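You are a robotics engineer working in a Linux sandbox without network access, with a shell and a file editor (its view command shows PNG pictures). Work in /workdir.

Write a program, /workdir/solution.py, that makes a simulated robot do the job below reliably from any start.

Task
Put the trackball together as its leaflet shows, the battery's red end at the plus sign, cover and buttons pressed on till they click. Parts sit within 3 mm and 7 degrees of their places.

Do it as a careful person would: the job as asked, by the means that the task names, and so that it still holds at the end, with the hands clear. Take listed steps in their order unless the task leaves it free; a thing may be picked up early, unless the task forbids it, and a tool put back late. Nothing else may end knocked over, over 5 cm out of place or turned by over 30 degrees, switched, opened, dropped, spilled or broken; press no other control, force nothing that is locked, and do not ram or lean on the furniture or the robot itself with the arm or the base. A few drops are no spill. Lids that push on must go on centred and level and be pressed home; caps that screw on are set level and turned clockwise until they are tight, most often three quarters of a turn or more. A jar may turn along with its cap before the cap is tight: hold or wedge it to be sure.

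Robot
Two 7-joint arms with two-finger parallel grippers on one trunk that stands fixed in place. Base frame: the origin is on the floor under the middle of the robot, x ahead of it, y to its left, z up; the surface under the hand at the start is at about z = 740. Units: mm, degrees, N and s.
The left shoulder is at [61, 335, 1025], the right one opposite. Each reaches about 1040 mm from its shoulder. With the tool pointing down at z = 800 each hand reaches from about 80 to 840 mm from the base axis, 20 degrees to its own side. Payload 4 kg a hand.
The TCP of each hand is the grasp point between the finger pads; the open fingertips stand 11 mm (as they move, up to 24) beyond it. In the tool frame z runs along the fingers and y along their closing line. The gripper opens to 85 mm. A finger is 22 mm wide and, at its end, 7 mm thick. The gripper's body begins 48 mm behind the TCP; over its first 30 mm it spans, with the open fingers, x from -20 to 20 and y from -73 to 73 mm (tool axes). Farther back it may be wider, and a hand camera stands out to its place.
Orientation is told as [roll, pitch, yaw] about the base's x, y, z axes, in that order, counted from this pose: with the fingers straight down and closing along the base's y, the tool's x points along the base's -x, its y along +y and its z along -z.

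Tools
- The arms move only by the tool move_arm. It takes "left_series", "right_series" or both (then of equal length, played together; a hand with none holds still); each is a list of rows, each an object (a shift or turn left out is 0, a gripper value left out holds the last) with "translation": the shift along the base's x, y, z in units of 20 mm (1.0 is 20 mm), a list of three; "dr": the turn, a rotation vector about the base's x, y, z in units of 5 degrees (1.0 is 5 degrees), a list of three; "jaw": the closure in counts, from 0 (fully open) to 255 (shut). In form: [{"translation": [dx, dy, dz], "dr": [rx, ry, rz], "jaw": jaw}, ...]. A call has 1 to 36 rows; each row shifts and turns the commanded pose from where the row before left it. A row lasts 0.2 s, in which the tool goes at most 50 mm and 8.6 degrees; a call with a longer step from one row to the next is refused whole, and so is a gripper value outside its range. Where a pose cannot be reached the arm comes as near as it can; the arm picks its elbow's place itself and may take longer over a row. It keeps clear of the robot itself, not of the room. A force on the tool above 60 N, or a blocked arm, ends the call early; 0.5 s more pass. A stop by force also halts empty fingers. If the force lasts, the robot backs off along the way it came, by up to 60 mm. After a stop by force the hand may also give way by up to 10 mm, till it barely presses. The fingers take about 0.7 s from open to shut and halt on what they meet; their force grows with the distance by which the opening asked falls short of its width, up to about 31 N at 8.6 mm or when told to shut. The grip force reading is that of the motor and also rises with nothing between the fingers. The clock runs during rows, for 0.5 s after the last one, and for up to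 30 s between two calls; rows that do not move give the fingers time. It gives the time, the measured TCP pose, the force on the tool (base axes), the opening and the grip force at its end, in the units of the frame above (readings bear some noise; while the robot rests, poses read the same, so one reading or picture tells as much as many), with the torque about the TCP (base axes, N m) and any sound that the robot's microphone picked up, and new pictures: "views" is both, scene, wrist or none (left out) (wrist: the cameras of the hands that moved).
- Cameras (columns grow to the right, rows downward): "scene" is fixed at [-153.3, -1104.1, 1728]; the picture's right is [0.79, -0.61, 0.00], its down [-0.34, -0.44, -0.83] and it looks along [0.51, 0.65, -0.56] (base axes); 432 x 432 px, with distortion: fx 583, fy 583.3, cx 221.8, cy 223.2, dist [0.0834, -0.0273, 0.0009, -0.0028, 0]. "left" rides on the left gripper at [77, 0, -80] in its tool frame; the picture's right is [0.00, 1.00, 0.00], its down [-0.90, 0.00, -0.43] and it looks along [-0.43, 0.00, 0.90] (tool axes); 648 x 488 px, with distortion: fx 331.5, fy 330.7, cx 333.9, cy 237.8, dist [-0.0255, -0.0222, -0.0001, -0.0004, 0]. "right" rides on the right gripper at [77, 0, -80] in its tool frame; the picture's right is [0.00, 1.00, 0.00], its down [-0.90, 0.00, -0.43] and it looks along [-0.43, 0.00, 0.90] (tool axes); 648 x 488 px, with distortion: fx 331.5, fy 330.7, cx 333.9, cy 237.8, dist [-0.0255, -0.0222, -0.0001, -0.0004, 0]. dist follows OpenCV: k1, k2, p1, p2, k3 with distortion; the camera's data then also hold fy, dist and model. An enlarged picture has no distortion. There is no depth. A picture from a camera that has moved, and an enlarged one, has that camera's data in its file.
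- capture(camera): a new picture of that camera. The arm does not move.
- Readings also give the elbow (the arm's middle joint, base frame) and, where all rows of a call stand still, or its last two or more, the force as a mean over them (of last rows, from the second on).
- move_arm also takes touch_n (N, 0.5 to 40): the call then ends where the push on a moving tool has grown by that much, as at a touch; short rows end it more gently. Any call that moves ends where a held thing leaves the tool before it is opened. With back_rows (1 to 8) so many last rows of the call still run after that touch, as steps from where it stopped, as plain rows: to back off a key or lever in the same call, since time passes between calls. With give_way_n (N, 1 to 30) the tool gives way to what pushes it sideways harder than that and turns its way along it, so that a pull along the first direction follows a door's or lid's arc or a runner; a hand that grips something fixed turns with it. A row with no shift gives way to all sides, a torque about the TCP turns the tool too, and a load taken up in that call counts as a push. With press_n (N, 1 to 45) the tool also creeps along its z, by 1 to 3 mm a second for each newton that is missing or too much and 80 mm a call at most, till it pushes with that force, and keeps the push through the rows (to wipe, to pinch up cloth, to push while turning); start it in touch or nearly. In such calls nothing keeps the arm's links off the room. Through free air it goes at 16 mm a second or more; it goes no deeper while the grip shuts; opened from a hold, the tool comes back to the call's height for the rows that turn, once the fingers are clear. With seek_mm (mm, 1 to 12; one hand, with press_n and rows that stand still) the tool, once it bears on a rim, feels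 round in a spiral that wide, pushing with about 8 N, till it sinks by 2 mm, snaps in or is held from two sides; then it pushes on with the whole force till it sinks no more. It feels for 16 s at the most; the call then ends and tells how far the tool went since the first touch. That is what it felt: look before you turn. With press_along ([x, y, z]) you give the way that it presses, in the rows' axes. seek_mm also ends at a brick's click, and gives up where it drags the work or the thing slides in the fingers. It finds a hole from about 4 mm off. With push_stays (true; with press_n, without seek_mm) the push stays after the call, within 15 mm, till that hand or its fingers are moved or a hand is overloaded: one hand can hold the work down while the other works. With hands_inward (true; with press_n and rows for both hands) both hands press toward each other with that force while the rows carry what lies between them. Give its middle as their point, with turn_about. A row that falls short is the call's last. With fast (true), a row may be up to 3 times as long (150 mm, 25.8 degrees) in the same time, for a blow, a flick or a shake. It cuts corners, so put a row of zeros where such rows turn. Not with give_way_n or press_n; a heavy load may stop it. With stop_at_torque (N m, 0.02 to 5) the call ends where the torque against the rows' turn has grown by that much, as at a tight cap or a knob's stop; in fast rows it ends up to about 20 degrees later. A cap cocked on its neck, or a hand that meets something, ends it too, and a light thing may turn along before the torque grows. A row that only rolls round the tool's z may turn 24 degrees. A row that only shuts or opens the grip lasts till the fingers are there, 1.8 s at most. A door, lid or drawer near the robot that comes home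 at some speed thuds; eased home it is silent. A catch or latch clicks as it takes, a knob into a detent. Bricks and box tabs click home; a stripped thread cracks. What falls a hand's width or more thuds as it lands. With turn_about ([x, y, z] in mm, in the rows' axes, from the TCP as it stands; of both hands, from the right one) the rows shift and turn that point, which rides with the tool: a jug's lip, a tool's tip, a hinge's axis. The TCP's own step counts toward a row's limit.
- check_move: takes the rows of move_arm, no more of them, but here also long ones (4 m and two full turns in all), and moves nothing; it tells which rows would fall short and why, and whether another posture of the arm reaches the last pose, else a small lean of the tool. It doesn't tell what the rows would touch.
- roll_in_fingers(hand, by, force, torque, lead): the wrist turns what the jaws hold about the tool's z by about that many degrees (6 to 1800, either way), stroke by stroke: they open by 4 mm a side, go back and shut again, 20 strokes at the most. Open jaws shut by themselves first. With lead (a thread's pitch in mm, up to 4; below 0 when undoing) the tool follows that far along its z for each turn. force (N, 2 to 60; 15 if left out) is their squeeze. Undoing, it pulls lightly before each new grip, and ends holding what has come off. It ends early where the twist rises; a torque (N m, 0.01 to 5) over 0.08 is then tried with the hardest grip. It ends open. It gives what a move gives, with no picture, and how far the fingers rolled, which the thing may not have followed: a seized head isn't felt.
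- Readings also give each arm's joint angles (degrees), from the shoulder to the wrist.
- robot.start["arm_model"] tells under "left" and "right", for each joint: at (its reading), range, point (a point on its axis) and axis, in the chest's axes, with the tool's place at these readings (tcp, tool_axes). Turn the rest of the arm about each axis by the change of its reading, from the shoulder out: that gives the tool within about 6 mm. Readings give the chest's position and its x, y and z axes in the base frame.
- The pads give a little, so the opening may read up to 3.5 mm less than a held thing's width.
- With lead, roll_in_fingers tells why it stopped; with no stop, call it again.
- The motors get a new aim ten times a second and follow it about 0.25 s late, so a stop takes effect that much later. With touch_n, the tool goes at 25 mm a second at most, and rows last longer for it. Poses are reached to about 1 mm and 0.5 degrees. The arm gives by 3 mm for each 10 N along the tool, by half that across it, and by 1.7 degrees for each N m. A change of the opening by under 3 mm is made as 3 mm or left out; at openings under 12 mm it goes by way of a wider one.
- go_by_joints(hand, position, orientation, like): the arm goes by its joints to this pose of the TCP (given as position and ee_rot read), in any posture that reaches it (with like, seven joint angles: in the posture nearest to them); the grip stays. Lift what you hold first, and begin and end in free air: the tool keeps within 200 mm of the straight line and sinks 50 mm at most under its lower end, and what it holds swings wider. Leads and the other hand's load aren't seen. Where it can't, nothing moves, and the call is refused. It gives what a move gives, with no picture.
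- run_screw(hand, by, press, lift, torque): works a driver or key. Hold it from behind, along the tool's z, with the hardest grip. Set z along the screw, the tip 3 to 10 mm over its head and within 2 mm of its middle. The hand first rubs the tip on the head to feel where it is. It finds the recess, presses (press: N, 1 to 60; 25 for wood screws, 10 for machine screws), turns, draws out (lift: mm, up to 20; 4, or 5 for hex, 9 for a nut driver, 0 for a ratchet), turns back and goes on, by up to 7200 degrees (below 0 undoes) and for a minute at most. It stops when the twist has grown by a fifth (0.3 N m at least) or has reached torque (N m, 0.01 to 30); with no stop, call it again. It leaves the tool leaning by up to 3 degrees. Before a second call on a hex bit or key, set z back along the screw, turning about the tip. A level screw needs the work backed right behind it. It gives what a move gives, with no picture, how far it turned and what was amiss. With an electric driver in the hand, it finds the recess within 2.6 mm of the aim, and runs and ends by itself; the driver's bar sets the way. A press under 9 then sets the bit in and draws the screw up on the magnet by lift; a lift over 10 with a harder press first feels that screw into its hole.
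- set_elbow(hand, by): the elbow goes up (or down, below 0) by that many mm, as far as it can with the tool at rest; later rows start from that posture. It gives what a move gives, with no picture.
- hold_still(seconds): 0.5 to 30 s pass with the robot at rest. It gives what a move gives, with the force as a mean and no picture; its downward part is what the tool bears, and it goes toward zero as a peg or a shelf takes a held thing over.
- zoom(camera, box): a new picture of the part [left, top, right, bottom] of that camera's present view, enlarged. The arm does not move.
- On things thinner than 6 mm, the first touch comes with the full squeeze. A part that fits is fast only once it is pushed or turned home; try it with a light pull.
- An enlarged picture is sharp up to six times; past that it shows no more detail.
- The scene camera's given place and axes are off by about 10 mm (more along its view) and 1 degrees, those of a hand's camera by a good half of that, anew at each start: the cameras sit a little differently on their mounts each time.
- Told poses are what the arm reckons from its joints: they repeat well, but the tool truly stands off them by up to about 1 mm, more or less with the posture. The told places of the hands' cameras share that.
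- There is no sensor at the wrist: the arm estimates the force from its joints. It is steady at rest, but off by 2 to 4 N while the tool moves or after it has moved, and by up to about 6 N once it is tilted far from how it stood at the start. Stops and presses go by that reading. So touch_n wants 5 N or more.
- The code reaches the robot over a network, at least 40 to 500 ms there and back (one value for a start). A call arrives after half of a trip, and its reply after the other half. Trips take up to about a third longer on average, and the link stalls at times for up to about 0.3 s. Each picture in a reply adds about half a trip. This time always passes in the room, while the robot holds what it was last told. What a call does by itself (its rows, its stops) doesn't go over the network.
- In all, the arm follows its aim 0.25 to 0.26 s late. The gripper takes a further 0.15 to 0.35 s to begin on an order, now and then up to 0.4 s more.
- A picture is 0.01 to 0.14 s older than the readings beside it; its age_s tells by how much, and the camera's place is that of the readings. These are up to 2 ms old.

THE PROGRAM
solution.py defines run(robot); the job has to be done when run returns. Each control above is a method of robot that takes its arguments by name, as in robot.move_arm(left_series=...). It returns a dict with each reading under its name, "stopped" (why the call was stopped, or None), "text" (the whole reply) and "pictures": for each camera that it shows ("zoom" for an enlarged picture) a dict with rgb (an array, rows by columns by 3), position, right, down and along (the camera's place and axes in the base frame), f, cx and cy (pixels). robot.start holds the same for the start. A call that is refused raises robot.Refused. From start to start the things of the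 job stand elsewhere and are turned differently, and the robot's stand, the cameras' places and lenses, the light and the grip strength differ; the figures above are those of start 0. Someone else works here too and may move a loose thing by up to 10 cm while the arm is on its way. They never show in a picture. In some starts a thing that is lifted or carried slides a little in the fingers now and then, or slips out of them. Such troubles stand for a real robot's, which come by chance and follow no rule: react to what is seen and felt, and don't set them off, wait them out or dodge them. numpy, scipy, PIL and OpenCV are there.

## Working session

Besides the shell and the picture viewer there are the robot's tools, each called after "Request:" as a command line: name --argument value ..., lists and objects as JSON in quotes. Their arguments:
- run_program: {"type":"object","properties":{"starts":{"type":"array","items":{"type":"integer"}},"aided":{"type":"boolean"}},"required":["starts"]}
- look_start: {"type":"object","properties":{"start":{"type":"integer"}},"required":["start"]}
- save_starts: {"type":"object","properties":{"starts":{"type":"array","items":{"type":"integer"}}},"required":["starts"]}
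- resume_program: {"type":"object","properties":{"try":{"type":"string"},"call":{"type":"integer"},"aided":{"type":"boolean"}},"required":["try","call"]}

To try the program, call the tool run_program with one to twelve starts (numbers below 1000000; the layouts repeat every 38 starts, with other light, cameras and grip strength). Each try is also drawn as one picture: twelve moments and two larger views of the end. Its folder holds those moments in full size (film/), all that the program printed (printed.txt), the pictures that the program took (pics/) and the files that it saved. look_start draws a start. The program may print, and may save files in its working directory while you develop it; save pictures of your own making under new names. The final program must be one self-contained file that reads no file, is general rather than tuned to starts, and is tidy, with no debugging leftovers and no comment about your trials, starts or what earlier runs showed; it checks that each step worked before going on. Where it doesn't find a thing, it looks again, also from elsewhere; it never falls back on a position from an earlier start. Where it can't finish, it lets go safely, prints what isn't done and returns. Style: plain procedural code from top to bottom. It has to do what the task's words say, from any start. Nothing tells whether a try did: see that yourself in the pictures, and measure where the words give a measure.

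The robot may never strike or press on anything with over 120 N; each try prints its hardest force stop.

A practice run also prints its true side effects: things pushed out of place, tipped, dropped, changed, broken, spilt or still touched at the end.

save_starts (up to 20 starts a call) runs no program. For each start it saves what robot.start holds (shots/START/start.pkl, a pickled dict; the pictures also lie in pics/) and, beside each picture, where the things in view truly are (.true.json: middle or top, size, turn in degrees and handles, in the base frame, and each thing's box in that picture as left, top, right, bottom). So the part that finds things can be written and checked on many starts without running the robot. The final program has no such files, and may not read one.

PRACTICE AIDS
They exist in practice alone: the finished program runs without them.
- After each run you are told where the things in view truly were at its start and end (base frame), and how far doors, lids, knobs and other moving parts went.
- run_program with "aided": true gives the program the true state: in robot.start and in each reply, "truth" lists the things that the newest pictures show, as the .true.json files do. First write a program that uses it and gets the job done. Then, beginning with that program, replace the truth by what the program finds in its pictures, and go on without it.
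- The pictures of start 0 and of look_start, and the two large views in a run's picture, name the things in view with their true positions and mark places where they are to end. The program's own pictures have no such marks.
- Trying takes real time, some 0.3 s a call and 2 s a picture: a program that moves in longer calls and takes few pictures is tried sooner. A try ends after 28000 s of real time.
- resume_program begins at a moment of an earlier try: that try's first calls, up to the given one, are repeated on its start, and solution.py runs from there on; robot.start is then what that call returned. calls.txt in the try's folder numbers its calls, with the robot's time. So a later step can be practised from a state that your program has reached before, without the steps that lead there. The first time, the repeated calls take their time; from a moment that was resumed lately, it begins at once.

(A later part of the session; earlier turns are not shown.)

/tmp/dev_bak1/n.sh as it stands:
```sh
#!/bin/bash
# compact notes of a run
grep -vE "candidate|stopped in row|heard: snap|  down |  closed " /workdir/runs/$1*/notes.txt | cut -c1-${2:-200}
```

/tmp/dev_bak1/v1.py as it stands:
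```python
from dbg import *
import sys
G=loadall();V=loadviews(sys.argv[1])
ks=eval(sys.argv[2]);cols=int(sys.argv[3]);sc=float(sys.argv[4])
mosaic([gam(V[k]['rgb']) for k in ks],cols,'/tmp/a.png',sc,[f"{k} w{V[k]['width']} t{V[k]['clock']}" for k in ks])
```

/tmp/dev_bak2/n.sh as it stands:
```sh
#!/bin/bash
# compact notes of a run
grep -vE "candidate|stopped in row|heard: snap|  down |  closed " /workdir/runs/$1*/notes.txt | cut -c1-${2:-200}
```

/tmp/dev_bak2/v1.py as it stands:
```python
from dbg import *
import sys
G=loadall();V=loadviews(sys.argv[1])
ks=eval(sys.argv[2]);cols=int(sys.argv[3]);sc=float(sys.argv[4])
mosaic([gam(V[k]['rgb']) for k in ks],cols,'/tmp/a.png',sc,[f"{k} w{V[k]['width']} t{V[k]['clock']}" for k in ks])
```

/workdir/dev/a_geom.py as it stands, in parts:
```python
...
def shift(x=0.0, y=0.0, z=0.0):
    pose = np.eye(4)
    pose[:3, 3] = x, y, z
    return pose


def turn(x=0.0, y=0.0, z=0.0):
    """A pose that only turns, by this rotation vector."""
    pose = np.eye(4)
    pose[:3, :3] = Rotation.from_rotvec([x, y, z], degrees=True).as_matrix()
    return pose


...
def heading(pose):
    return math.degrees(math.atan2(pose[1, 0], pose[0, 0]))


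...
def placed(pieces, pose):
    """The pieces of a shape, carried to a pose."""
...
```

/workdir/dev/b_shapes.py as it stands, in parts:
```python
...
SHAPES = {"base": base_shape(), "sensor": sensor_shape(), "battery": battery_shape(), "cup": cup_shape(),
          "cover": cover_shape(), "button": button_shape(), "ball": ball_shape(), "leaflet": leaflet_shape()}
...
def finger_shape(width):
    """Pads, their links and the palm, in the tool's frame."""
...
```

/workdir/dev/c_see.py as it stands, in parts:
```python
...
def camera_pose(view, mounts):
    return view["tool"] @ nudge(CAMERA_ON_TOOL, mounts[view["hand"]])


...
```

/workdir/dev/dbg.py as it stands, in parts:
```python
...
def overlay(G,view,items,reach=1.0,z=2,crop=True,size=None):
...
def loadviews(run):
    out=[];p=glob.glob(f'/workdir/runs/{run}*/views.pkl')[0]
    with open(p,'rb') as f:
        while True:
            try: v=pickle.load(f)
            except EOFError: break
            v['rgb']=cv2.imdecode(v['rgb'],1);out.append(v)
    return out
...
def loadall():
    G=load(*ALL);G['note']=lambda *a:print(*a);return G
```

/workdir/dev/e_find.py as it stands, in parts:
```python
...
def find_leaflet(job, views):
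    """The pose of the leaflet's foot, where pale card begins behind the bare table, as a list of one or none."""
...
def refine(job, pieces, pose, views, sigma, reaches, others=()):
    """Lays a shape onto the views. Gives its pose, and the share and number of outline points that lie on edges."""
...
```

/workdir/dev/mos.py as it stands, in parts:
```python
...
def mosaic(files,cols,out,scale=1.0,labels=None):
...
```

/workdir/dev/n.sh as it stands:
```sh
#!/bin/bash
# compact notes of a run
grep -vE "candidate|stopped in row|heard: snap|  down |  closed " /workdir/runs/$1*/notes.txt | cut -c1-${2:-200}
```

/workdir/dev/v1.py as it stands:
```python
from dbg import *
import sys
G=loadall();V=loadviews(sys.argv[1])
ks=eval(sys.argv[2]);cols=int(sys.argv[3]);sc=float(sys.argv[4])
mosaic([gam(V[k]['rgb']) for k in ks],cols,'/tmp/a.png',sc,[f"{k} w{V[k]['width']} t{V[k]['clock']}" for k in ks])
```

Request:
run_program --starts '[41,42,46,48,49,50,52,53]'

```text
start 41: the program ran to its end; ended at 331 s after 230 calls; force stops 0; side effects: none; picture: runs/025_start41/film.png
truly, at the start (base frame, mm): trackball base middle [579.0, -74.0, 754.0], turned -82.0 degrees; sensor board middle [479.0, 101.0, 745.0], turned 26.0 degrees; blue battery middle [594.0, 114.0, 747.0], turned 146.0 degrees; bearing cup middle [548.0, 44.0, 748.0], turned 176.0 degrees; trackball ball middle [630.0, -252.0, 766.0], turned -87.0 degrees; palm cover middle [453.0, -208.0, 752.0], turned -88.0 degrees; click button middle [526.0, -225.0, 758.0], turned -102.0 degrees; click button middle [517.0, -268.0, 758.0], turned -102.0 degrees; wax tin middle [501.0, 205.0, 758.0], turned -90.0 degrees; button holder middle [521.0, -246.0, 747.0], turned -102.0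 degrees; oil bottle middle [501.0, 278.0, 778.0], turned -90.0 degrees; green damper box middle [496.0, -435.0, 758.0], turned -93.0 degrees; red spring box middle [401.0, -435.0, 758.0], turned -85.0 degrees; polish bottle middle [501.0, 345.0, 793.0], turned -90.0 degrees; ball stand middle [630.0, -252.0, 744.0], turned -87.0 degrees; yellow switch box middle [306.0, -435.0, 758.0], turned -98.0 degrees
truly, at the end (base frame, mm): trackball base middle [579.0, -74.0, 754.0], turned -82.0 degrees; sensor board middle [605.0, -70.0, 755.0], turned -81.0 degrees; bearing cup middle [605.0, -70.0, 769.0], turned -116.0 degrees; trackball ball middle [605.0, -70.0, 782.0], turned 147.0 degrees; palm cover middle [536.0, -80.0, 763.0], turned 98.0 degrees; click button middle [594.0, -24.0, 763.0], turned -83.0 degrees; click button middle [607.0, -117.0, 763.0], turned 98.0 degrees; red spring box middle [401.0, -435.0, 758.0], turned -85.0 degrees; purple cable box middle [391.0, -545.0, 758.0], turned -96.0 degrees; yellow switch box middle [306.0, -435.0, 758.0], turned -98.0 degrees; teal keycap box middle [296.0, -545.0, 758.0], turned -86.0 degrees; polish bottle middle [501.0, 345.0, 793.0], turned -90.0 degrees; green damper box middle [496.0, -435.0, 758.0], turned -93.0 degrees; orange stabiliser box middle [486.0, -545.0, 758.0], turned -87.0 degrees; oil bottle middle [501.0, 278.0, 778.0], turned -90.0 degrees; brown carton left wall middle [376.0, -725.0, 748.0], turned to 2.0 degrees (shut 90.0, open 0.0)
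truly, parts that move: brown carton left wall turns from 90 (shut) to 0 (open) degrees: 2 at the start, 2 to 2 on the way, 2 at the end
The trackball is assembled.

start 42: the program ran to its end; ended at 381 s after 241 calls; force stops 0; side effects: none; picture: runs/025_start42/film.png
truly, at the start (base frame, mm): trackball base middle [535.0, 51.0, 754.0], turned 84.0 degrees; sensor board middle [584.0, 216.0, 745.0], turned -142.0 degrees; blue battery middle [651.0, 111.0, 747.0], turned 104.0 degrees; bearing cup middle [500.0, 225.0, 748.0], turned 173.0 degrees; trackball ball middle [630.0, -141.0, 762.0], turned 59.0 degrees; palm cover middle [471.0, -96.0, 752.0], turned -82.0 degrees; click button middle [561.0, -63.0, 758.0], turned -90.0 degrees; click button middle [561.0, -107.0, 758.0], turned -90.0 degrees; green damper box middle [496.0, -285.0, 758.0], turned -93.0 degrees; orange stabiliser box middle [486.0, -395.0, 758.0], turned -87.0 degrees; red spring box middle [401.0, -285.0, 758.0], turned -85.0 degrees; purple cable box middle [391.0, -395.0, 758.0], turned -96.0 degrees; button holder middle [561.0, -85.0, 747.0], turned -90.0 degrees; yellow switch box middle [306.0, -285.0, 758.0], turned -98.0 degrees; ball stand middle [631.0, -85.0, 744.0], turned -90.0 degrees; wax tin middle [501.0, 355.0, 758.0], turned -90.0 degrees
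truly, at the end (base frame, mm): trackball base middle [535.0, 51.0, 754.0], turned 84.0 degrees; sensor board middle [509.0, 54.0, 755.0], turned -96.0 degrees; bearing cup middle [509.0, 54.0, 769.0], turned 35.0 degrees; trackball ball middle [509.0, 54.0, 782.0], turned 38.0 degrees; palm cover middle [578.0, 46.0, 763.0], turned -96.0 degrees; click button middle [508.0, 6.0, 763.0], turned -95.0 degrees; click button middle [518.0, 100.0, 763.0], turned 85.0 degrees; purple cable box middle [391.0, -395.0, 758.0], turned -96.0 degrees; teal keycap box middle [296.0, -395.0, 758.0], turned -86.0 degrees; brown carton left wall middle [376.0, -575.0, 748.0], turned to 2.0 degrees (shut 90.0, open 0.0); orange stabiliser box middle [486.0, -395.0, 758.0], turned -87.0 degrees; brown carton left top flap middle [461.0, -575.0, 748.0], turned to 0.0 degrees (shut 90.0, open 0.0); brown carton left bottom flap middle [291.0, -575.0, 748.0], turned to 0.0 degrees (shut 90.0, open 0.0); wax tin middle [501.0, 355.0, 758.0], turned -90.0 degrees; brown carton middle [376.0, -610.0, 742.0], turned -90.0 degrees; red spring box middle [401.0, -285.0, 758.0], turned -85.0 degrees
truly, parts that move: brown carton left wall turns from 90 (shut) to 0 (open) degrees: 2 at the start, 2 to 2 on the way, 2 at the end; brown carton left top flap turns from 90 (shut) to 0 (open) degrees: 0 at the start, 0 to 0 on the way, 0 at the end; brown carton left bottom flap turns from 90 (shut) to 0 (open) degrees: 0 at the start, 0 to 0 on the way, 0 at the end
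The trackball is assembled.

start 46: the program ran to its end; ended at 348 s after 226 calls; force stops 0; side effects: none; picture: runs/025_start46/film.png
truly, at the start (base frame, mm): trackball base middle [581.0, 10.0, 754.0], turned -90.0 degrees; sensor board middle [620.0, 223.0, 745.0], turned 28.0 degrees; blue battery middle [625.0, 104.0, 747.0], turned 8.0 degrees; bearing cup middle [531.0, 199.0, 748.0], turned 86.0 degrees; trackball ball middle [626.0, -163.0, 766.0], turned -95.0 degrees; palm cover middle [459.0, -119.0, 752.0], turned -52.0 degrees; click button middle [534.0, -100.0, 757.0], turned -165.0 degrees; click button middle [554.0, -163.0, 758.0], turned -86.0 degrees; card cradle middle [641.0, 150.0, 744.0], turned -90.0 degrees; button holder middle [553.0, -141.0, 747.0], turned -86.0 degrees; wax tin middle [501.0, 305.0, 758.0], turned -90.0 degrees; green damper box middle [496.0, -335.0, 758.0], turned -93.0 degrees; ball stand middle [626.0, -163.0, 744.0], turned -95.0 degrees; red spring box middle [401.0, -335.0, 758.0], turned -85.0 degrees; oil bottle middle [501.0, 378.0, 778.0], turned -90.0 degrees; trackball leaflet middle [781.0, -3.0, 873.0], turned -90.0 degrees
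truly, at the end (base frame, mm): trackball base middle [581.0, 10.0, 754.0], turned -90.0 degrees; sensor board middle [607.0, 10.0, 755.0], turned -90.0 degrees; bearing cup middle [607.0, 10.0, 769.0], turned -21.0 degrees; trackball ball middle [607.0, 10.0, 782.0], turned 70.0 degrees; palm cover middle [538.0, 10.0, 763.0], turned 90.0 degrees; click button middle [603.0, -37.0, 763.0], turned 90.0 degrees; click button middle [603.0, 57.0, 763.0], turned -90.0 degrees; polish bottle middle [501.0, 445.0, 793.0], turned -90.0 degrees; purple cable box middle [391.0, -445.0, 758.0], turned -96.0 degrees; teal keycap box middle [296.0, -445.0, 758.0], turned -86.0 degrees; orange stabiliser box middle [486.0, -445.0, 758.0], turned -87.0 degrees; oil bottle middle [501.0, 378.0, 778.0], turned -90.0 degrees; red spring box middle [401.0, -335.0, 758.0], turned -85.0 degrees; yellow switch box middle [306.0, -335.0, 758.0], turned -98.0 degrees; brown carton left wall middle [376.0, -625.0, 748.0], turned to 2.0 degrees (shut 90.0, open 0.0); green damper box middle [496.0, -335.0, 758.0], turned -93.0 degrees
truly, parts that move: brown carton left wall turns from 90 (shut) to 0 (open) degrees: 2 at the start, 2 to 2 on the way, 2 at the end
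The trackball is assembled.

start 48: the program ran to its end; ended at 1290 s after 680 calls; force stops 0; side effects: none; picture: runs/025_start48/film.png
truly, at the start (base frame, mm): trackball base middle [630.0, 94.0, 754.0], turned -92.0 degrees; sensor board middle [508.0, 123.0, 745.0], turned 138.0 degrees; blue battery middle [632.0, 205.0, 747.0], turned 119.0 degrees; bearing cup middle [517.0, 216.0, 748.0], turned -17.0 degrees; trackball ball middle [689.0, -53.0, 766.0], turned -73.0 degrees; palm cover middle [514.0, -163.0, 752.0], turned -125.0 degrees; click button middle [567.0, -49.0, 750.0], turned 39.0 degrees; click button middle [601.0, -143.0, 750.0], turned 20.0 degrees; wax tin middle [551.0, 355.0, 758.0], turned -90.0 degrees; oil bottle middle [551.0, 428.0, 778.0], turned -90.0 degrees; polish bottle middle [551.0, 495.0, 793.0], turned -90.0 degrees; green damper box middle [546.0, -285.0, 758.0], turned -93.0 degrees; button holder middle [616.0, -77.0, 747.0], turned -93.0 degrees; red spring box middle [451.0, -285.0, 758.0], turned -85.0 degrees; ball stand middle [689.0, -53.0, 744.0], turned -73.0 degrees; yellow switch box middle [356.0, -285.0, 758.0], turned -98.0 degrees
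truly, at the end (base frame, mm): trackball base middle [630.0, 94.0, 754.0], turned -92.0 degrees; sensor board middle [657.0, 94.0, 755.0], turned -92.0 degrees; bearing cup middle [656.0, 94.0, 769.0], turned 42.0 degrees; trackball ball middle [656.0, 94.0, 782.0], turned -72.0 degrees; palm cover middle [587.0, 96.0, 763.0], turned 88.0 degrees; click button middle [654.0, 141.0, 763.0], turned 89.0 degrees; click button middle [651.0, 47.0, 763.0], turned 88.0 degrees; teal keycap box middle [346.0, -395.0, 758.0], turned -86.0 degrees; purple cable box middle [441.0, -395.0, 758.0], turned -96.0 degrees; polish bottle middle [551.0, 495.0, 793.0], turned -90.0 degrees; brown carton left bottom flap middle [341.0, -575.0, 748.0], turned to 0.0 degrees (shut 90.0, open 0.0); brown carton left wall middle [426.0, -575.0, 748.0], turned to 2.0 degrees (shut 90.0, open 0.0); oil bottle middle [551.0, 428.0, 778.0], turned -90.0 degrees; orange stabiliser box middle [536.0, -395.0, 758.0], turned -87.0 degrees; brown carton front bottom flap middle [337.0, -610.0, 742.0], turned to 0.0 degrees (shut 90.0, open 0.0); brown carton middle [426.0, -610.0, 742.0], turned -90.0 degrees
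truly, parts that move: brown carton left bottom flap turns from 90 (shut) to 0 (open) degrees: 0 at the start, 0 to 0 on the way, 0 at the end; brown carton left wall turns from 90 (shut) to 0 (open) degrees: 2 at the start, 2 to 2 on the way, 2 at the end; brown carton front bottom flap turns from 90 (shut) to 0 (open) degrees: 0 at the start, 0 to 0 on the way, 0 at the end; brown carton left top flap turns from 90 (shut) to 0 (open) degrees: 0 at the start, 0 to 0 on the way, 0 at the end; brown carton back wall turns from 90 (shut) to 0 (open) degrees: 178 at the start, 178 to 178 on the way, 178 at the end
67.4 SETBACK ['sensor']
305.0 SETBACK ['button']
360.1 SETBACK ['button']
420.7 SETBACK ['button']
472.9 SETBACK ['button']
527.3 SETBACK ['button']
581.9 SETBACK ['button']
642.5 SETBACK ['button']
698.2 SETBACK ['button']
755.3 SETBACK ['button']
810.1 SETBACK ['button']
869.1 SETBACK ['button']
921.5 SETBACK ['button']
977.3 SETBACK ['button']
1031.8 SETBACK ['button']
1091.1 SETBACK ['button']
1171.9 SETBACK ['button']
The trackball is assembled.

start 49: the program ran to its end; ended at 433 s after 288 calls; force stops 0; side effects: none; picture: runs/025_start49/film.png
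truly, at the start (base frame, mm): trackball base middle [679.0, 17.0, 754.0], turned -95.0 degrees; sensor board middle [560.0, 54.0, 745.0], turned 135.0 degrees; blue battery middle [716.0, 216.0, 747.0], turned -69.0 degrees; bearing cup middle [612.0, 168.0, 748.0], turned 12.0 degrees; trackball ball middle [727.0, -139.0, 766.0], turned -92.0 degrees; palm cover middle [560.0, -114.0, 752.0], turned -121.0 degrees; click button middle [646.0, -110.0, 758.0], turned -87.0 degrees; click button middle [649.0, -154.0, 758.0], turned -87.0 degrees; red spring box middle [501.0, -335.0, 758.0], turned -85.0 degrees; wax tin middle [601.0, 305.0, 758.0], turned -90.0 degrees; yellow switch box middle [406.0, -335.0, 758.0], turned -98.0 degrees; green damper box middle [596.0, -335.0, 758.0], turned -93.0 degrees; oil bottle middle [601.0, 378.0, 778.0], turned -90.0 degrees; button holder middle [647.0, -132.0, 747.0], turned -87.0 degrees; polish bottle middle [601.0, 445.0, 793.0], turned -90.0 degrees; purple cable box middle [491.0, -445.0, 758.0], turned -96.0 degrees
truly, at the end (base frame, mm): trackball base middle [679.0, 17.0, 754.0], turned -95.0 degrees; sensor board middle [705.0, 14.0, 755.0], turned -95.0 degrees; bearing cup middle [705.0, 15.0, 769.0], turned -97.0 degrees; trackball ball middle [705.0, 15.0, 782.0], turned -98.0 degrees; palm cover middle [636.0, 21.0, 763.0], turned -95.0 degrees; click button middle [705.0, 62.0, 763.0], turned -96.0 degrees; click button middle [696.0, -32.0, 763.0], turned -95.0 degrees; teal keycap box middle [396.0, -445.0, 758.0], turned -86.0 degrees; purple cable box middle [491.0, -445.0, 758.0], turned -96.0 degrees; yellow switch box middle [406.0, -335.0, 758.0], turned -98.0 degrees; brown carton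 left bottom flap middle [391.0, -625.0, 748.0], turned to 0.0 degrees (shut 90.0, open 0.0); red spring box middle [501.0, -335.0, 758.0], turned -85.0 degrees; polish bottle middle [601.0, 445.0, 793.0], turned -90.0 degrees; brown carton left wall middle [476.0, -625.0, 748.0], turned to 2.0 degrees (shut 90.0, open 0.0); orange stabiliser box middle [586.0, -445.0, 758.0], turned -87.0 degrees; brown carton front bottom flap middle [387.0, -660.0, 742.0], turned to 0.0 degrees (shut 90.0, open 0.0)
truly, parts that move: brown carton left bottom flap turns from 90 (shut) to 0 (open) degrees: 0 at the start, 0 to 0 on the way, 0 at the end; brown carton left wall turns from 90 (shut) to 0 (open) degrees: 2 at the start, 2 to 2 on the way, 2 at the end; brown carton left top flap turns from 90 (shut) to 0 (open) degrees: 0 at the start, 0 to 0 on the way, 0 at the end; brown carton front bottom flap turns from 90 (shut) to 0 (open) degrees: 0 at the start, 0 to 0 on the way, 0 at the end
181.0 SETBACK ['cup']
The trackball is assembled.

start 50: the program ran to its end; ended at 326 s after 229 calls; force stops 0; side effects: none; picture: runs/025_start50/film.png
truly, at the start (base frame, mm): trackball base middle [543.0, -33.0, 754.0], turned 127.0 degrees; sensor board middle [535.0, 138.0, 745.0], turned -136.0 degrees; blue battery middle [629.0, 161.0, 747.0], turned 90.0 degrees; bearing cup middle [466.0, 164.0, 748.0], turned -99.0 degrees; trackball ball middle [635.0, -177.0, 766.0], turned -110.0 degrees; palm cover middle [470.0, -219.0, 752.0], turned -99.0 degrees; click button middle [558.0, -169.0, 758.0], turned -96.0 degrees; click button middle [543.0, -232.0, 757.0], turned 174.0 degrees; green damper box middle [496.0, -385.0,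 758.0], turned -93.0 degrees; button holder middle [556.0, -191.0, 747.0], turned -96.0 degrees; wax tin middle [501.0, 255.0, 758.0], turned -90.0 degrees; red spring box middle [401.0, -385.0, 758.0], turned -85.0 degrees; ball stand middle [635.0, -177.0, 744.0], turned -110.0 degrees; oil bottle middle [501.0, 328.0, 778.0], turned -90.0 degrees; orange stabiliser box middle [486.0, -495.0, 758.0], turned -87.0 degrees; card cradle middle [641.0, 100.0, 744.0], turned -90.0 degrees
truly, at the end (base frame, mm): trackball base middle [543.0, -33.0, 754.0], turned 127.0 degrees; sensor board middle [522.0, -49.0, 755.0], turned -53.0 degrees; blue battery middle [577.0, -8.0, 757.0], turned 127.0 degrees; bearing cup middle [521.0, -48.0, 769.0], turned 177.0 degrees; trackball ball middle [521.0, -48.0, 782.0], turned -178.0 degrees; palm cover middle [577.0, -7.0, 763.0], turned 127.0 degrees; click button middle [553.0, -84.0, 763.0], turned -53.0 degrees; click button middle [497.0, -8.0, 763.0], turned -52.0 degrees; purple cable box middle [391.0, -495.0, 758.0], turned -96.0 degrees; teal keycap box middle [296.0, -495.0, 758.0], turned -86.0 degrees; red spring box middle [401.0, -385.0, 758.0], turned -85.0 degrees; orange stabiliser box middle [486.0, -495.0, 758.0], turned -87.0 degrees; yellow switch box middle [306.0, -385.0, 758.0], turned -98.0 degrees; green damper box middle [496.0, -385.0, 758.0], turned -93.0 degrees; brown carton left wall middle [376.0, -675.0, 748.0], turned to 2.0 degrees (shut 90.0, open 0.0); brown carton left top flap middle [461.0, -675.0, 748.0], turned to 0.0 degrees (shut 90.0, open 0.0)
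truly, parts that move: brown carton left wall turns from 90 (shut) to 0 (open) degrees: 2 at the start, 2 to 2 on the way, 2 at the end; brown carton left top flap turns from 90 (shut) to 0 (open) degrees: 0 at the start, 0 to 0 on the way, 0 at the end
The trackball is assembled.

start 52: the program ran to its end; ended at 327 s after 150 calls; force stops 0; side effects: none; picture: runs/025_start52/film.png
truly, at the start (base frame, mm): trackball base middle [666.0, 14.0, 754.0], turned -87.0 degrees; sensor board middle [683.0, 202.0, 745.0], turned -5.0 degrees; blue battery middle [700.0, 137.0, 751.0], turned -68.0 degrees; bearing cup middle [575.0, 128.0, 748.0], turned -85.0 degrees; trackball ball middle [765.0, -49.0, 762.0], turned 99.0 degrees; palm cover middle [569.0, -138.0, 752.0], turned -70.0 degrees; click button middle [653.0, -92.0, 758.0], turned -84.0 degrees; click button middle [658.0, -136.0, 758.0], turned -84.0 degrees; yellow switch box middle [406.0, -335.0, 758.0], turned -98.0 degrees; red spring box middle [501.0, -335.0, 758.0], turned -85.0 degrees; button holder middle [656.0, -114.0, 747.0], turned -84.0 degrees; green damper box middle [596.0, -335.0, 758.0], turned -93.0 degrees; wax tin middle [601.0, 305.0, 758.0], turned -90.0 degrees; oil bottle middle [601.0, 378.0, 778.0], turned -90.0 degrees; card cradle middle [700.0, 137.0, 744.0], turned -68.0 degrees; teal keycap box middle [396.0, -445.0, 758.0], turned -86.0 degrees
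truly, at the end (base frame, mm): trackball base middle [666.0, 14.0, 754.0], turned -87.0 degrees; sensor board middle [683.0, 202.0, 745.0], turned -5.0 degrees; blue battery middle [700.0, 137.0, 751.0], turned -68.0 degrees; bearing cup middle [575.0, 128.0, 748.0], turned -85.0 degrees; trackball ball middle [765.0, -49.0, 762.0], turned 99.0 degrees; palm cover middle [569.0, -138.0, 752.0], turned -70.0 degrees; click button middle [653.0, -92.0, 758.0], turned -84.0 degrees; click button middle [658.0, -136.0, 758.0], turned -84.0 degrees; teal keycap box middle [396.0, -445.0, 758.0], turned -86.0 degrees; purple cable box middle [491.0, -445.0, 758.0], turned -96.0 degrees; yellow switch box middle [406.0, -335.0, 758.0], turned -98.0 degrees; brown carton left bottom flap middle [391.0, -625.0, 748.0], turned to 0.0 degrees (shut 90.0, open 0.0); red spring box middle [501.0, -335.0, 758.0], turned -85.0 degrees; polish bottle middle [601.0, 445.0, 793.0], turned -90.0 degrees; brown carton left wall middle [476.0, -625.0, 748.0], turned to 2.0 degrees (shut 90.0, open 0.0); orange stabiliser box middle [586.0, -445.0, 758.0], turned -87.0 degrees
truly, parts that move: brown carton left bottom flap turns from 90 (shut) to 0 (open) degrees: 0 at the start, 0 to 0 on the way, 0 at the end; brown carton left wall turns from 90 (shut) to 0 (open) degrees: 2 at the start, 2 to 2 on the way, 2 at the end; brown carton left top flap turns from 90 (shut) to 0 (open) degrees: 0 at the start, 0 to 0 on the way, 0 at the end
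30.8 SETBACK ['sensor']
133.2 SETBACK ['sensor']
225.7 SETBACK ['sensor']
317.5 SETBACK ['sensor']
Not fitted: sensor, battery, cup, cover, button, button, ball

start 53: the program ran to its end; ended at 354 s after 232 calls; force stops 0; side effects: none; picture: runs/025_start53/film.png
truly, at the start (base frame, mm): trackball base middle [593.0, 115.0, 754.0], turned -169.0 degrees; sensor board middle [637.0, 233.0, 745.0], turned -103.0 degrees; blue battery middle [705.0, 276.0, 747.0], turned 28.0 degrees; bearing cup middle [571.0, 284.0, 748.0], turned 116.0 degrees; trackball ball middle [734.0, -162.0, 762.0], turned 38.0 degrees; palm cover middle [578.0, -3.0, 752.0], turned 180.0 degrees; click button middle [728.0, -31.0, 751.0], turned 78.0 degrees; click button middle [633.0, -116.0, 758.0], turned -98.0 degrees; wax tin middle [601.0, 355.0, 758.0], turned -90.0 degrees; oil bottle middle [601.0, 428.0, 778.0], turned -90.0 degrees; yellow switch box middle [406.0, -285.0, 758.0], turned -98.0 degrees; red spring box middle [501.0, -285.0, 758.0], turned -85.0 degrees; card cradle middle [741.0, 200.0, 744.0], turned -90.0 degrees; polish bottle middle [601.0, 495.0, 793.0], turned -90.0 degrees; green damper box middle [596.0, -285.0, 758.0], turned -93.0 degrees; button holder middle [636.0, -94.0, 747.0], turned -98.0 degrees
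truly, at the end (base frame, mm): trackball base middle [593.0, 115.0, 754.0], turned -169.0 degrees; sensor board middle [598.0, 89.0, 755.0], turned 11.0 degrees; bearing cup middle [598.0, 90.0, 769.0], turned -82.0 degrees; trackball ball middle [598.0, 90.0, 782.0], turned 49.0 degrees; palm cover middle [585.0, 157.0, 763.0], turned 11.0 degrees; click button middle [551.0, 84.0, 763.0], turned 11.0 degrees; click button middle [643.0, 103.0, 763.0], turned -169.0 degrees; teal keycap box middle [396.0, -395.0, 758.0], turned -86.0 degrees; brown carton left bottom flap middle [391.0, -575.0, 748.0], turned to 0.0 degrees (shut 90.0, open 0.0); purple cable box middle [491.0, -395.0, 758.0], turned -96.0 degrees; brown carton left wall middle [476.0, -575.0, 748.0], turned to 2.0 degrees (shut 90.0, open 0.0); brown carton front bottom flap middle [387.0, -610.0, 742.0], turned to 0.0 degrees (shut 90.0, open 0.0); polish bottle middle [601.0, 495.0, 793.0], turned -90.0 degrees; yellow switch box middle [406.0, -285.0, 758.0], turned -98.0 degrees; brown carton middle [476.0, -610.0, 742.0], turned -90.0 degrees; oil bottle middle [601.0, 428.0, 778.0], turned -90.0 degrees
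truly, parts that move: brown carton left bottom flap turns from 90 (shut) to 0 (open) degrees: 0 at the start, 0 to 0 on the way, 0 at the end; brown carton left wall turns from 90 (shut) to 0 (open) degrees: 2 at the start, 2 to 2 on the way, 2 at the end; brown carton front bottom flap turns from 90 (shut) to 0 (open) degrees: 0 at the start, 0 to 0 on the way, 0 at the end
The trackball is assembled.
```

```bash
cd /workdir/dev && cut -c1-200 ../runs/025_start52/notes.txt | head -50; echo ------; ./n.sh 025_start48 170 | sed -n 1,40p
```

```text
  30.8 v6 SETBACK ['sensor']
  91.3 v22   candidate [665.94  15.19 740.  ] [-0. -0.  1.] 0.60 1516 0.64
 107.6 v26 calibrate left [ 5.85 -1.82 -0.03 -0.04 -0.36  0.31] [0.57 0.79 0.82 0.67 0.58 0.93 0.68 0.74 0.63 0.76 0.64] [1520.  395.  801.  299.]
 133.2 v30 calibrate right [-4.2   2.26  1.23  0.04  0.13  0.41] [0.54 0.48 0.85 0.42 0.74 0.71 0.59 0.76 0.83 0.62 0.58] [1357.  422.  611.  423.]
 133.2 v30 SETBACK ['sensor']
 202.1 v46   candidate [666.56  15.1  740.  ] [-0. -0.  1.] 0.63 1559 0.63
 225.7 v50 calibrate right [-4.2   2.32  1.24  0.07  0.13  0.42] [0.58 0.49 0.84 0.42 0.67 0.71 0.62 0.8  0.79 0.62 0.59] [1357.  428.  611.  433.]
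 225.7 v50 SETBACK ['sensor']
 294.0 v66   candidate [666.66  15.04 739.99] [-0. -0.  1.] 0.63 1597 0.61
 317.5 v70 calibrate right [-4.19  2.37  1.22  0.09  0.14  0.42] [0.61 0.46 0.85 0.43 0.77 0.66 0.56 0.78 0.82 0.64 0.63] [1372.  425.  628.  427.]
 317.5 v70 SETBACK ['sensor']
------
  36.6 v9 calibrate right [ 8.44 -2.25  4.68 -0.28 -0.    0.01] [0.8  0.98 1.   0.98 0.94] [972. 260. 625. 217.]
  56.0 v13 calibrate left [-3.25 -0.8   3.81  0.57  0.31 -0.46] [0.99 0.95 0.94 0.96 0.86 0.85 0.85] [1336.  287.  863.  278.]
  56.0 v13   base [ 0.26 -0.32 -0.72 -0.08  0.1   0.11] 0.93 972
  56.0 v13 base [630.74  94.54 740.  ] -91.73 leaflet [[744.  52.]]
  56.0 v13    sensor [507.83 123.06 740.  ] 138.28 up [-0.  0.  1.]
  56.0 v13    battery [632.46 205.35 747.1 ] 118.92 up [-0.  0.  1.]
  56.0 v13    cup [517.27 216.17 740.  ] -0.58 up [-0.  0.  1.]
  56.0 v13    cover [ 514.56 -163.04  740.  ] 54.76 up [ 0. -0.  1.]
  56.0 v13    button [ 606.82 -133.91  749.75] -28.81 up [0. 1. 0.]
  56.0 v13    button [577.25 -43.37 749.75] -59.70 up [0. 1. 0.]
  56.0 v13    ball [690.27 -53.13 765.85] 0.00 up [0. 0. 1.]
  56.0 v13 PLAN sensor left 24 [138.28   0.     0.  ] [-91.73  -0.     0.  ] [ 0.    0.   25.45] 1.33 None
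  65.7 v14   track sensor 1 [ 0.08  0.14  0.73 -0.11 -0.01 -0.1 ] 0.87 [-0.05  0.06 -0.73  0.11  0.01  0.02] 0.87
  67.4 v15   track sensor 1 [ 0.79 -1.67 -0.23  0.13 -0.    0.17] 0.00 [-0.   -0.    0.23 -0.13  0.    0.  ] 0.00
  67.4 v15 SETBACK ['sensor']
  89.5 v21   base [ 0.34  0.09 -1.09 -0.03  0.06  0.03] 0.91 953
  89.5 v21 base [630.52  94.87 740.  ] -91.71 leaflet [[744.  56.]]
  89.5 v21    sensor [523.08  66.88 740.  ] 138.58 up [0. 0. 1.]
  89.5 v21    battery [632.62 206.01 747.1 ] 119.25 up [0. 0. 1.]
  89.5 v21    cup [517.24 216.47 740.  ] 0.89 up [-0.  0.  1.]
  89.5 v21    cover [ 514.2  -163.03  740.  ] 54.73 up [ 0. -0.  1.]
  89.5 v21    button [ 606.62 -133.65  749.75] -28.59 up [ 0.  1. -0.]
  89.5 v21    button [576.91 -43.12 749.75] -59.83 up [0. 1. 0.]
  89.5 v21    ball [689.96 -52.94 765.85] 0.00 up [0. 0. 1.]
  89.5 v21 PLAN sensor left 24 [138.58  -0.     0.  ] [-91.71  -0.     0.  ] [ 0.    0.   25.45] 1.33 None
 103.2 v22   track sensor 1 [ 0.15  0.01  0.63 -0.05 -0.02  0.03] 0.89 [-0.05  0.04 -0.63  0.05  0.02  0.01] 0.89
 104.9 v23   track sensor 1 [ 0.3   0.03  0.84 -0.24 -0.19 -0.02] 0.90 [-0.33  0.28 -0.84  0.24  0.19  0.03] 0.91
 104.9 v23   track sensor 2 [ 0.13 -0.27  0.54 -0.16 -0.03  0.05] 0.88 [-0.12  0.09 -0.53  0.16  0.03  0.02] 0.90
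 104.9 v23   pick at [523.16  67.06 740.  ] 138.69 open 38 
 110.0 v24   grip [ 0.21 -0.02 -0.07  0.   -0.16 -0.1 ] 0.88 
 115.9 v25     held first [-0.01  0.06 -0.13 -0.   -0.01  0.03] 0.94
 115.9 v25   held [-0.01  0.06 -0.13 -0.   -0.01  0.03] 0.94 
 115.9 v26   base [ 0.02 -0.11  0.39 -0.    0.   -0.01] 0.96 106
 117.4 v27     held first [-0.01  0.05 -0.18 -0.   -0.01  0.05] 0.95
 117.4 v27   held [-0.01  0.05 -0.18 -0.   -0.01  0.05] 0.95 
 117.4 v28   base [-0.11 -0.23  0.38  0.01  0.01  0.02] 0.91 77
 118.7 v28     above [ 0.4  -0.82 12.7 ] [-0.36 -0.2  -0.05]
 120.5 v28   lowered (0, 0) [-0.23  0.16  0.4 ] fall 0.00 [-0.4  0.5  1. ]
 129.4 v30   base [ 0.23  0.1   0.31 -0.04  0.03 -0.16] 0.92 360
 129.4 v30   inspect sensor 0.80 [[0.97 0.51]] 
```

```bash
cd /workdir/dev && python3 v1.py 025_start52 "[0,1,2,3,4,5,6,7,8]" 3 0.7
```

```text
(no output)
```

View /tmp/a.png

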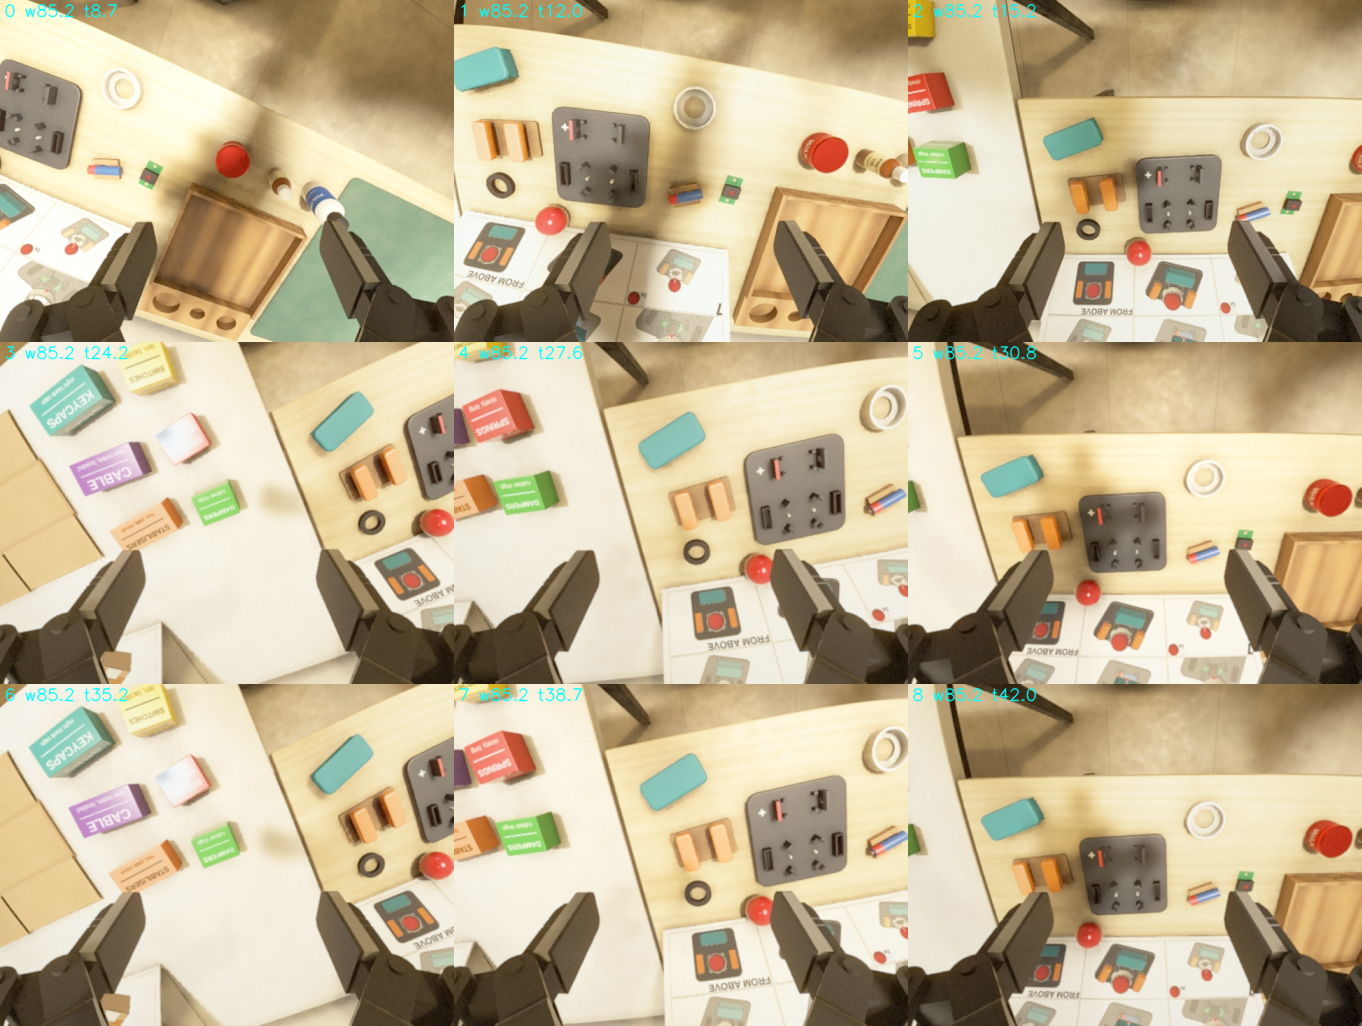

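```bash
cd /workdir/dev && cat > u1.py <<'EOF'
from dbg import *
G=loadall();globals().update({k:v for k,v in G.items() if k[0]!='_'})
V=loadviews('025_start52')
mounts={'left':np.array([5.85,-1.82,-0.03,-0.04,-0.36,0.31]),'right':np.array([-4.2,2.3,1.23,0.07,0.13,0.42])}
job={'mounts':mounts,'leaflets':[],'work area':None,'fitted':[],'loose':[]}
base=shift(666.3,14.5,740)@turn(z=-87)
base,s,c=refine(job,SHAPES['base'],base,V[22:30],[3,3,.01,.01,.01,2],[5,3,2,1,1]);print(base[:3,3],heading(base),s,c)
ims=[]
for k in [1,4,22,24,26,28]:
    v=V[k];cam=camera_pose(v,mounts)
    ims.append(overlay(G,v,[(cam,SHAPES['base'],base,placed(finger_shape(85),v['tool']))],1.0,4,True,520))
mosaic(ims,3,'/tmp/a.png',1.0)
v=V[1]
for name,(x,y) in {'wood':(420,100),'leaflet':(330,400),'base':(230,180),'floor':(500,30)}.items(): print(name,v['rgb'][y,x])
print(find_leaflet(job,V[:6]))
EOF
python3 u1.py; cat mos.py
```

```text
[666.29  14.81 740.  ] -87.28876414360845 0.6745169082125604 1117
wood [248 241 207]
leaflet [235 201 137]
base [33 24 11]
floor [141 104  53]
[array([[  1.,   0.,   0., 518.],
       [  0.,   1.,   0.,  88.],
       [  0.,   0.,   1., 740.],
       [  0.,   0.,   0.,   1.]])]
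import sys,cv2,numpy as np
def mosaic(files,cols,out,scale=1.0,labels=None):
    ims=[cv2.imread(f) if isinstance(f,str) else f for f in files]
    ims=[cv2.resize(i,None,fx=scale,fy=scale,interpolation=cv2.INTER_AREA if scale<1 else cv2.INTER_CUBIC) for i in ims]
    h=max(i.shape[0] for i in ims);w=max(i.shape[1] for i in ims)
    rows=(len(ims)+cols-1)//cols
    M=np.zeros((rows*h,cols*w,3),np.uint8)
    for k,i in enumerate(ims):
        if i.ndim==2: i=cv2.cvtColor(i,cv2.COLOR_GRAY2BGR)
        i=i.copy()
        if labels: cv2.putText(i,str(labels[k]),(4,16),0,0.55,(255,255,0),1,cv2.LINE_AA)
        M[k//cols*h:k//cols*h+i.shape[0],k%cols*w:k%cols*w+i.shape[1]]=i
    cv2.imwrite(out,M)
if __name__=='__main__':
    mosaic(sys.argv[4:],int(sys.argv[2]),sys.argv[1],float(sys.argv[3]),[f[-22:] for f in sys.argv[4:]])
```

View /tmp/a.png

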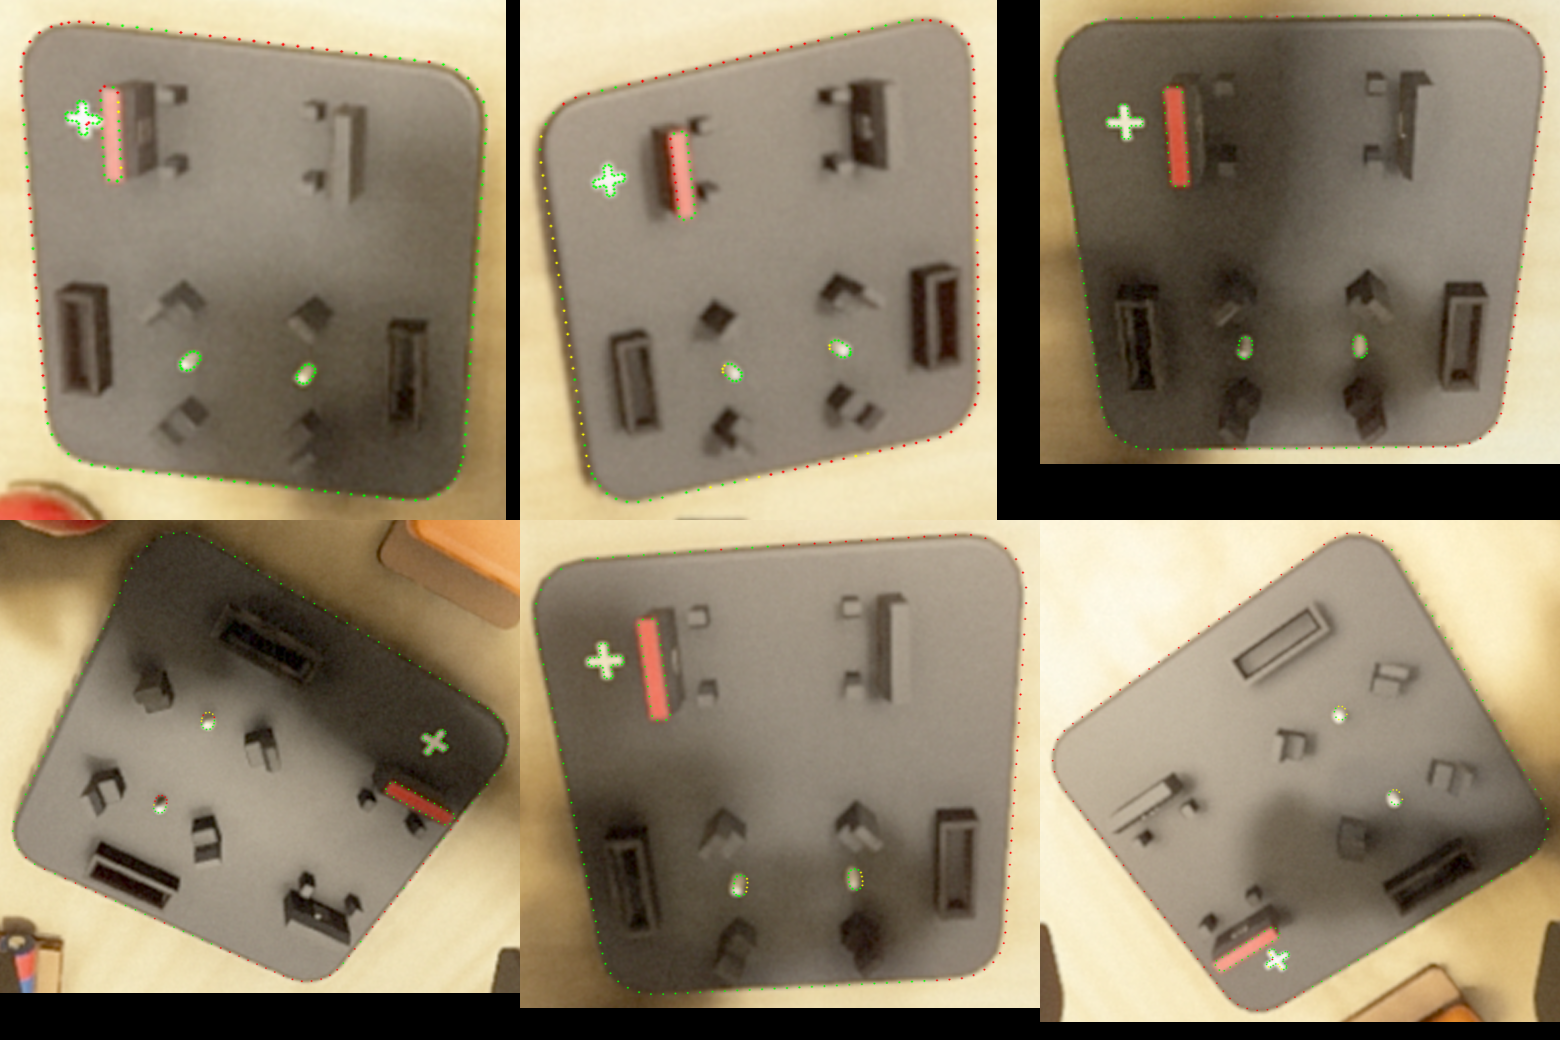

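Request:
save_starts --starts '[40,41,42,43,44,45,46,47,48,49,50,51,52,53,54,55,56,57,58,59]'

```text
shots/40: start.pkl, pics/000_scene.true.json, pics/000_right.true.json, pics/000_left.true.json
shots/41: start.pkl, pics/000_scene.true.json, pics/000_right.true.json, pics/000_left.true.json
shots/42: start.pkl, pics/000_scene.true.json, pics/000_right.true.json, pics/000_left.true.json
shots/43: start.pkl, pics/000_scene.true.json, pics/000_right.true.json, pics/000_left.true.json
shots/44: start.pkl, pics/000_scene.true.json, pics/000_right.true.json, pics/000_left.true.json
shots/45: start.pkl, pics/000_scene.true.json, pics/000_right.true.json, pics/000_left.true.json
shots/46: start.pkl, pics/000_scene.true.json, pics/000_right.true.json, pics/000_left.true.json
shots/47: start.pkl, pics/000_scene.true.json, pics/000_right.true.json, pics/000_left.true.json
shots/48: start.pkl, pics/000_scene.true.json, pics/000_right.true.json, pics/000_left.true.json
shots/49: start.pkl, pics/000_scene.true.json, pics/000_right.true.json, pics/000_left.true.json
shots/50: start.pkl, pics/000_scene.true.json, pics/000_right.true.json, pics/000_left.true.json
shots/51: start.pkl, pics/000_scene.true.json, pics/000_right.true.json, pics/000_left.true.json
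shots/52: start.pkl, pics/000_scene.true.json, pics/000_right.true.json, pics/000_left.true.json
shots/53: start.pkl, pics/000_scene.true.json, pics/000_right.true.json, pics/000_left.true.json
shots/54: start.pkl, pics/000_scene.true.json, pics/000_right.true.json, pics/000_left.true.json
shots/55: start.pkl, pics/000_scene.true.json, pics/000_right.true.json, pics/000_left.true.json
shots/56: start.pkl, pics/000_scene.true.json, pics/000_right.true.json, pics/000_left.true.json
shots/57: start.pkl, pics/000_scene.true.json, pics/000_right.true.json, pics/000_left.true.json
shots/58: start.pkl, pics/000_scene.true.json, pics/000_right.true.json, pics/000_left.true.json
shots/59: start.pkl, pics/000_scene.true.json, pics/000_right.true.json, pics/000_left.true.json
```

Request:
save_starts --starts '[60,61,62,63,64,65,66,67,68,69,70,71,72,73,74,75,76,77,78,79]'

```text
shots/60: start.pkl, pics/000_scene.true.json, pics/000_right.true.json, pics/000_left.true.json
shots/61: start.pkl, pics/000_scene.true.json, pics/000_right.true.json, pics/000_left.true.json
shots/62: start.pkl, pics/000_scene.true.json, pics/000_right.true.json, pics/000_left.true.json
shots/63: start.pkl, pics/000_scene.true.json, pics/000_right.true.json, pics/000_left.true.json
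shots/64: start.pkl, pics/000_scene.true.json, pics/000_right.true.json, pics/000_left.true.json
shots/65: start.pkl, pics/000_scene.true.json, pics/000_right.true.json, pics/000_left.true.json
shots/66: start.pkl, pics/000_scene.true.json, pics/000_right.true.json, pics/000_left.true.json
shots/67: start.pkl, pics/000_scene.true.json, pics/000_right.true.json, pics/000_left.true.json
shots/68: start.pkl, pics/000_scene.true.json, pics/000_right.true.json, pics/000_left.true.json
shots/69: start.pkl, pics/000_scene.true.json, pics/000_right.true.json, pics/000_left.true.json
shots/70: start.pkl, pics/000_scene.true.json, pics/000_right.true.json, pics/000_left.true.json
shots/71: start.pkl, pics/000_scene.true.json, pics/000_right.true.json, pics/000_left.true.json
shots/72: start.pkl, pics/000_scene.true.json, pics/000_right.true.json, pics/000_left.true.json
shots/73: start.pkl, pics/000_scene.true.json, pics/000_right.true.json, pics/000_left.true.json
shots/74: start.pkl, pics/000_scene.true.json, pics/000_right.true.json, pics/000_left.true.json
shots/75: start.pkl, pics/000_scene.true.json, pics/000_right.true.json, pics/000_left.true.json
shots/76: start.pkl, pics/000_scene.true.json, pics/000_right.true.json, pics/000_left.true.json
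shots/77: start.pkl, pics/000_scene.true.json, pics/000_right.true.json, pics/000_left.true.json
shots/78: start.pkl, pics/000_scene.true.json, pics/000_right.true.json, pics/000_left.true.json
shots/79: start.pkl, pics/000_scene.true.json, pics/000_right.true.json, pics/000_left.true.json
```

Request:
save_starts --starts '[80,81,82,83,84,85,86,87,88,89,90,91,92,93,94,95,96,97,98,99]'

```text
shots/80: start.pkl, pics/000_scene.true.json, pics/000_right.true.json, pics/000_left.true.json
shots/81: start.pkl, pics/000_scene.true.json, pics/000_right.true.json, pics/000_left.true.json
shots/82: start.pkl, pics/000_scene.true.json, pics/000_right.true.json, pics/000_left.true.json
shots/83: start.pkl, pics/000_scene.true.json, pics/000_right.true.json, pics/000_left.true.json
shots/84: start.pkl, pics/000_scene.true.json, pics/000_right.true.json, pics/000_left.true.json
shots/85: start.pkl, pics/000_scene.true.json, pics/000_right.true.json, pics/000_left.true.json
shots/86: start.pkl, pics/000_scene.true.json, pics/000_right.true.json, pics/000_left.true.json
shots/87: start.pkl, pics/000_scene.true.json, pics/000_right.true.json, pics/000_left.true.json
shots/88: start.pkl, pics/000_scene.true.json, pics/000_right.true.json, pics/000_left.true.json
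shots/89: start.pkl, pics/000_scene.true.json, pics/000_right.true.json, pics/000_left.true.json
shots/90: start.pkl, pics/000_scene.true.json, pics/000_right.true.json, pics/000_left.true.json
shots/91: start.pkl, pics/000_scene.true.json, pics/000_right.true.json, pics/000_left.true.json
shots/92: start.pkl, pics/000_scene.true.json, pics/000_right.true.json, pics/000_left.true.json
shots/93: start.pkl, pics/000_scene.true.json, pics/000_right.true.json, pics/000_left.true.json
shots/94: start.pkl, pics/000_scene.true.json, pics/000_right.true.json, pics/000_left.true.json
shots/95: start.pkl, pics/000_scene.true.json, pics/000_right.true.json, pics/000_left.true.json
shots/96: start.pkl, pics/000_scene.true.json, pics/000_right.true.json, pics/000_left.true.json
shots/97: start.pkl, pics/000_scene.true.json, pics/000_right.true.json, pics/000_left.true.json
shots/98: start.pkl, pics/000_scene.true.json, pics/000_right.true.json, pics/000_left.true.json
shots/99: start.pkl, pics/000_scene.true.json, pics/000_right.true.json, pics/000_left.true.json
```

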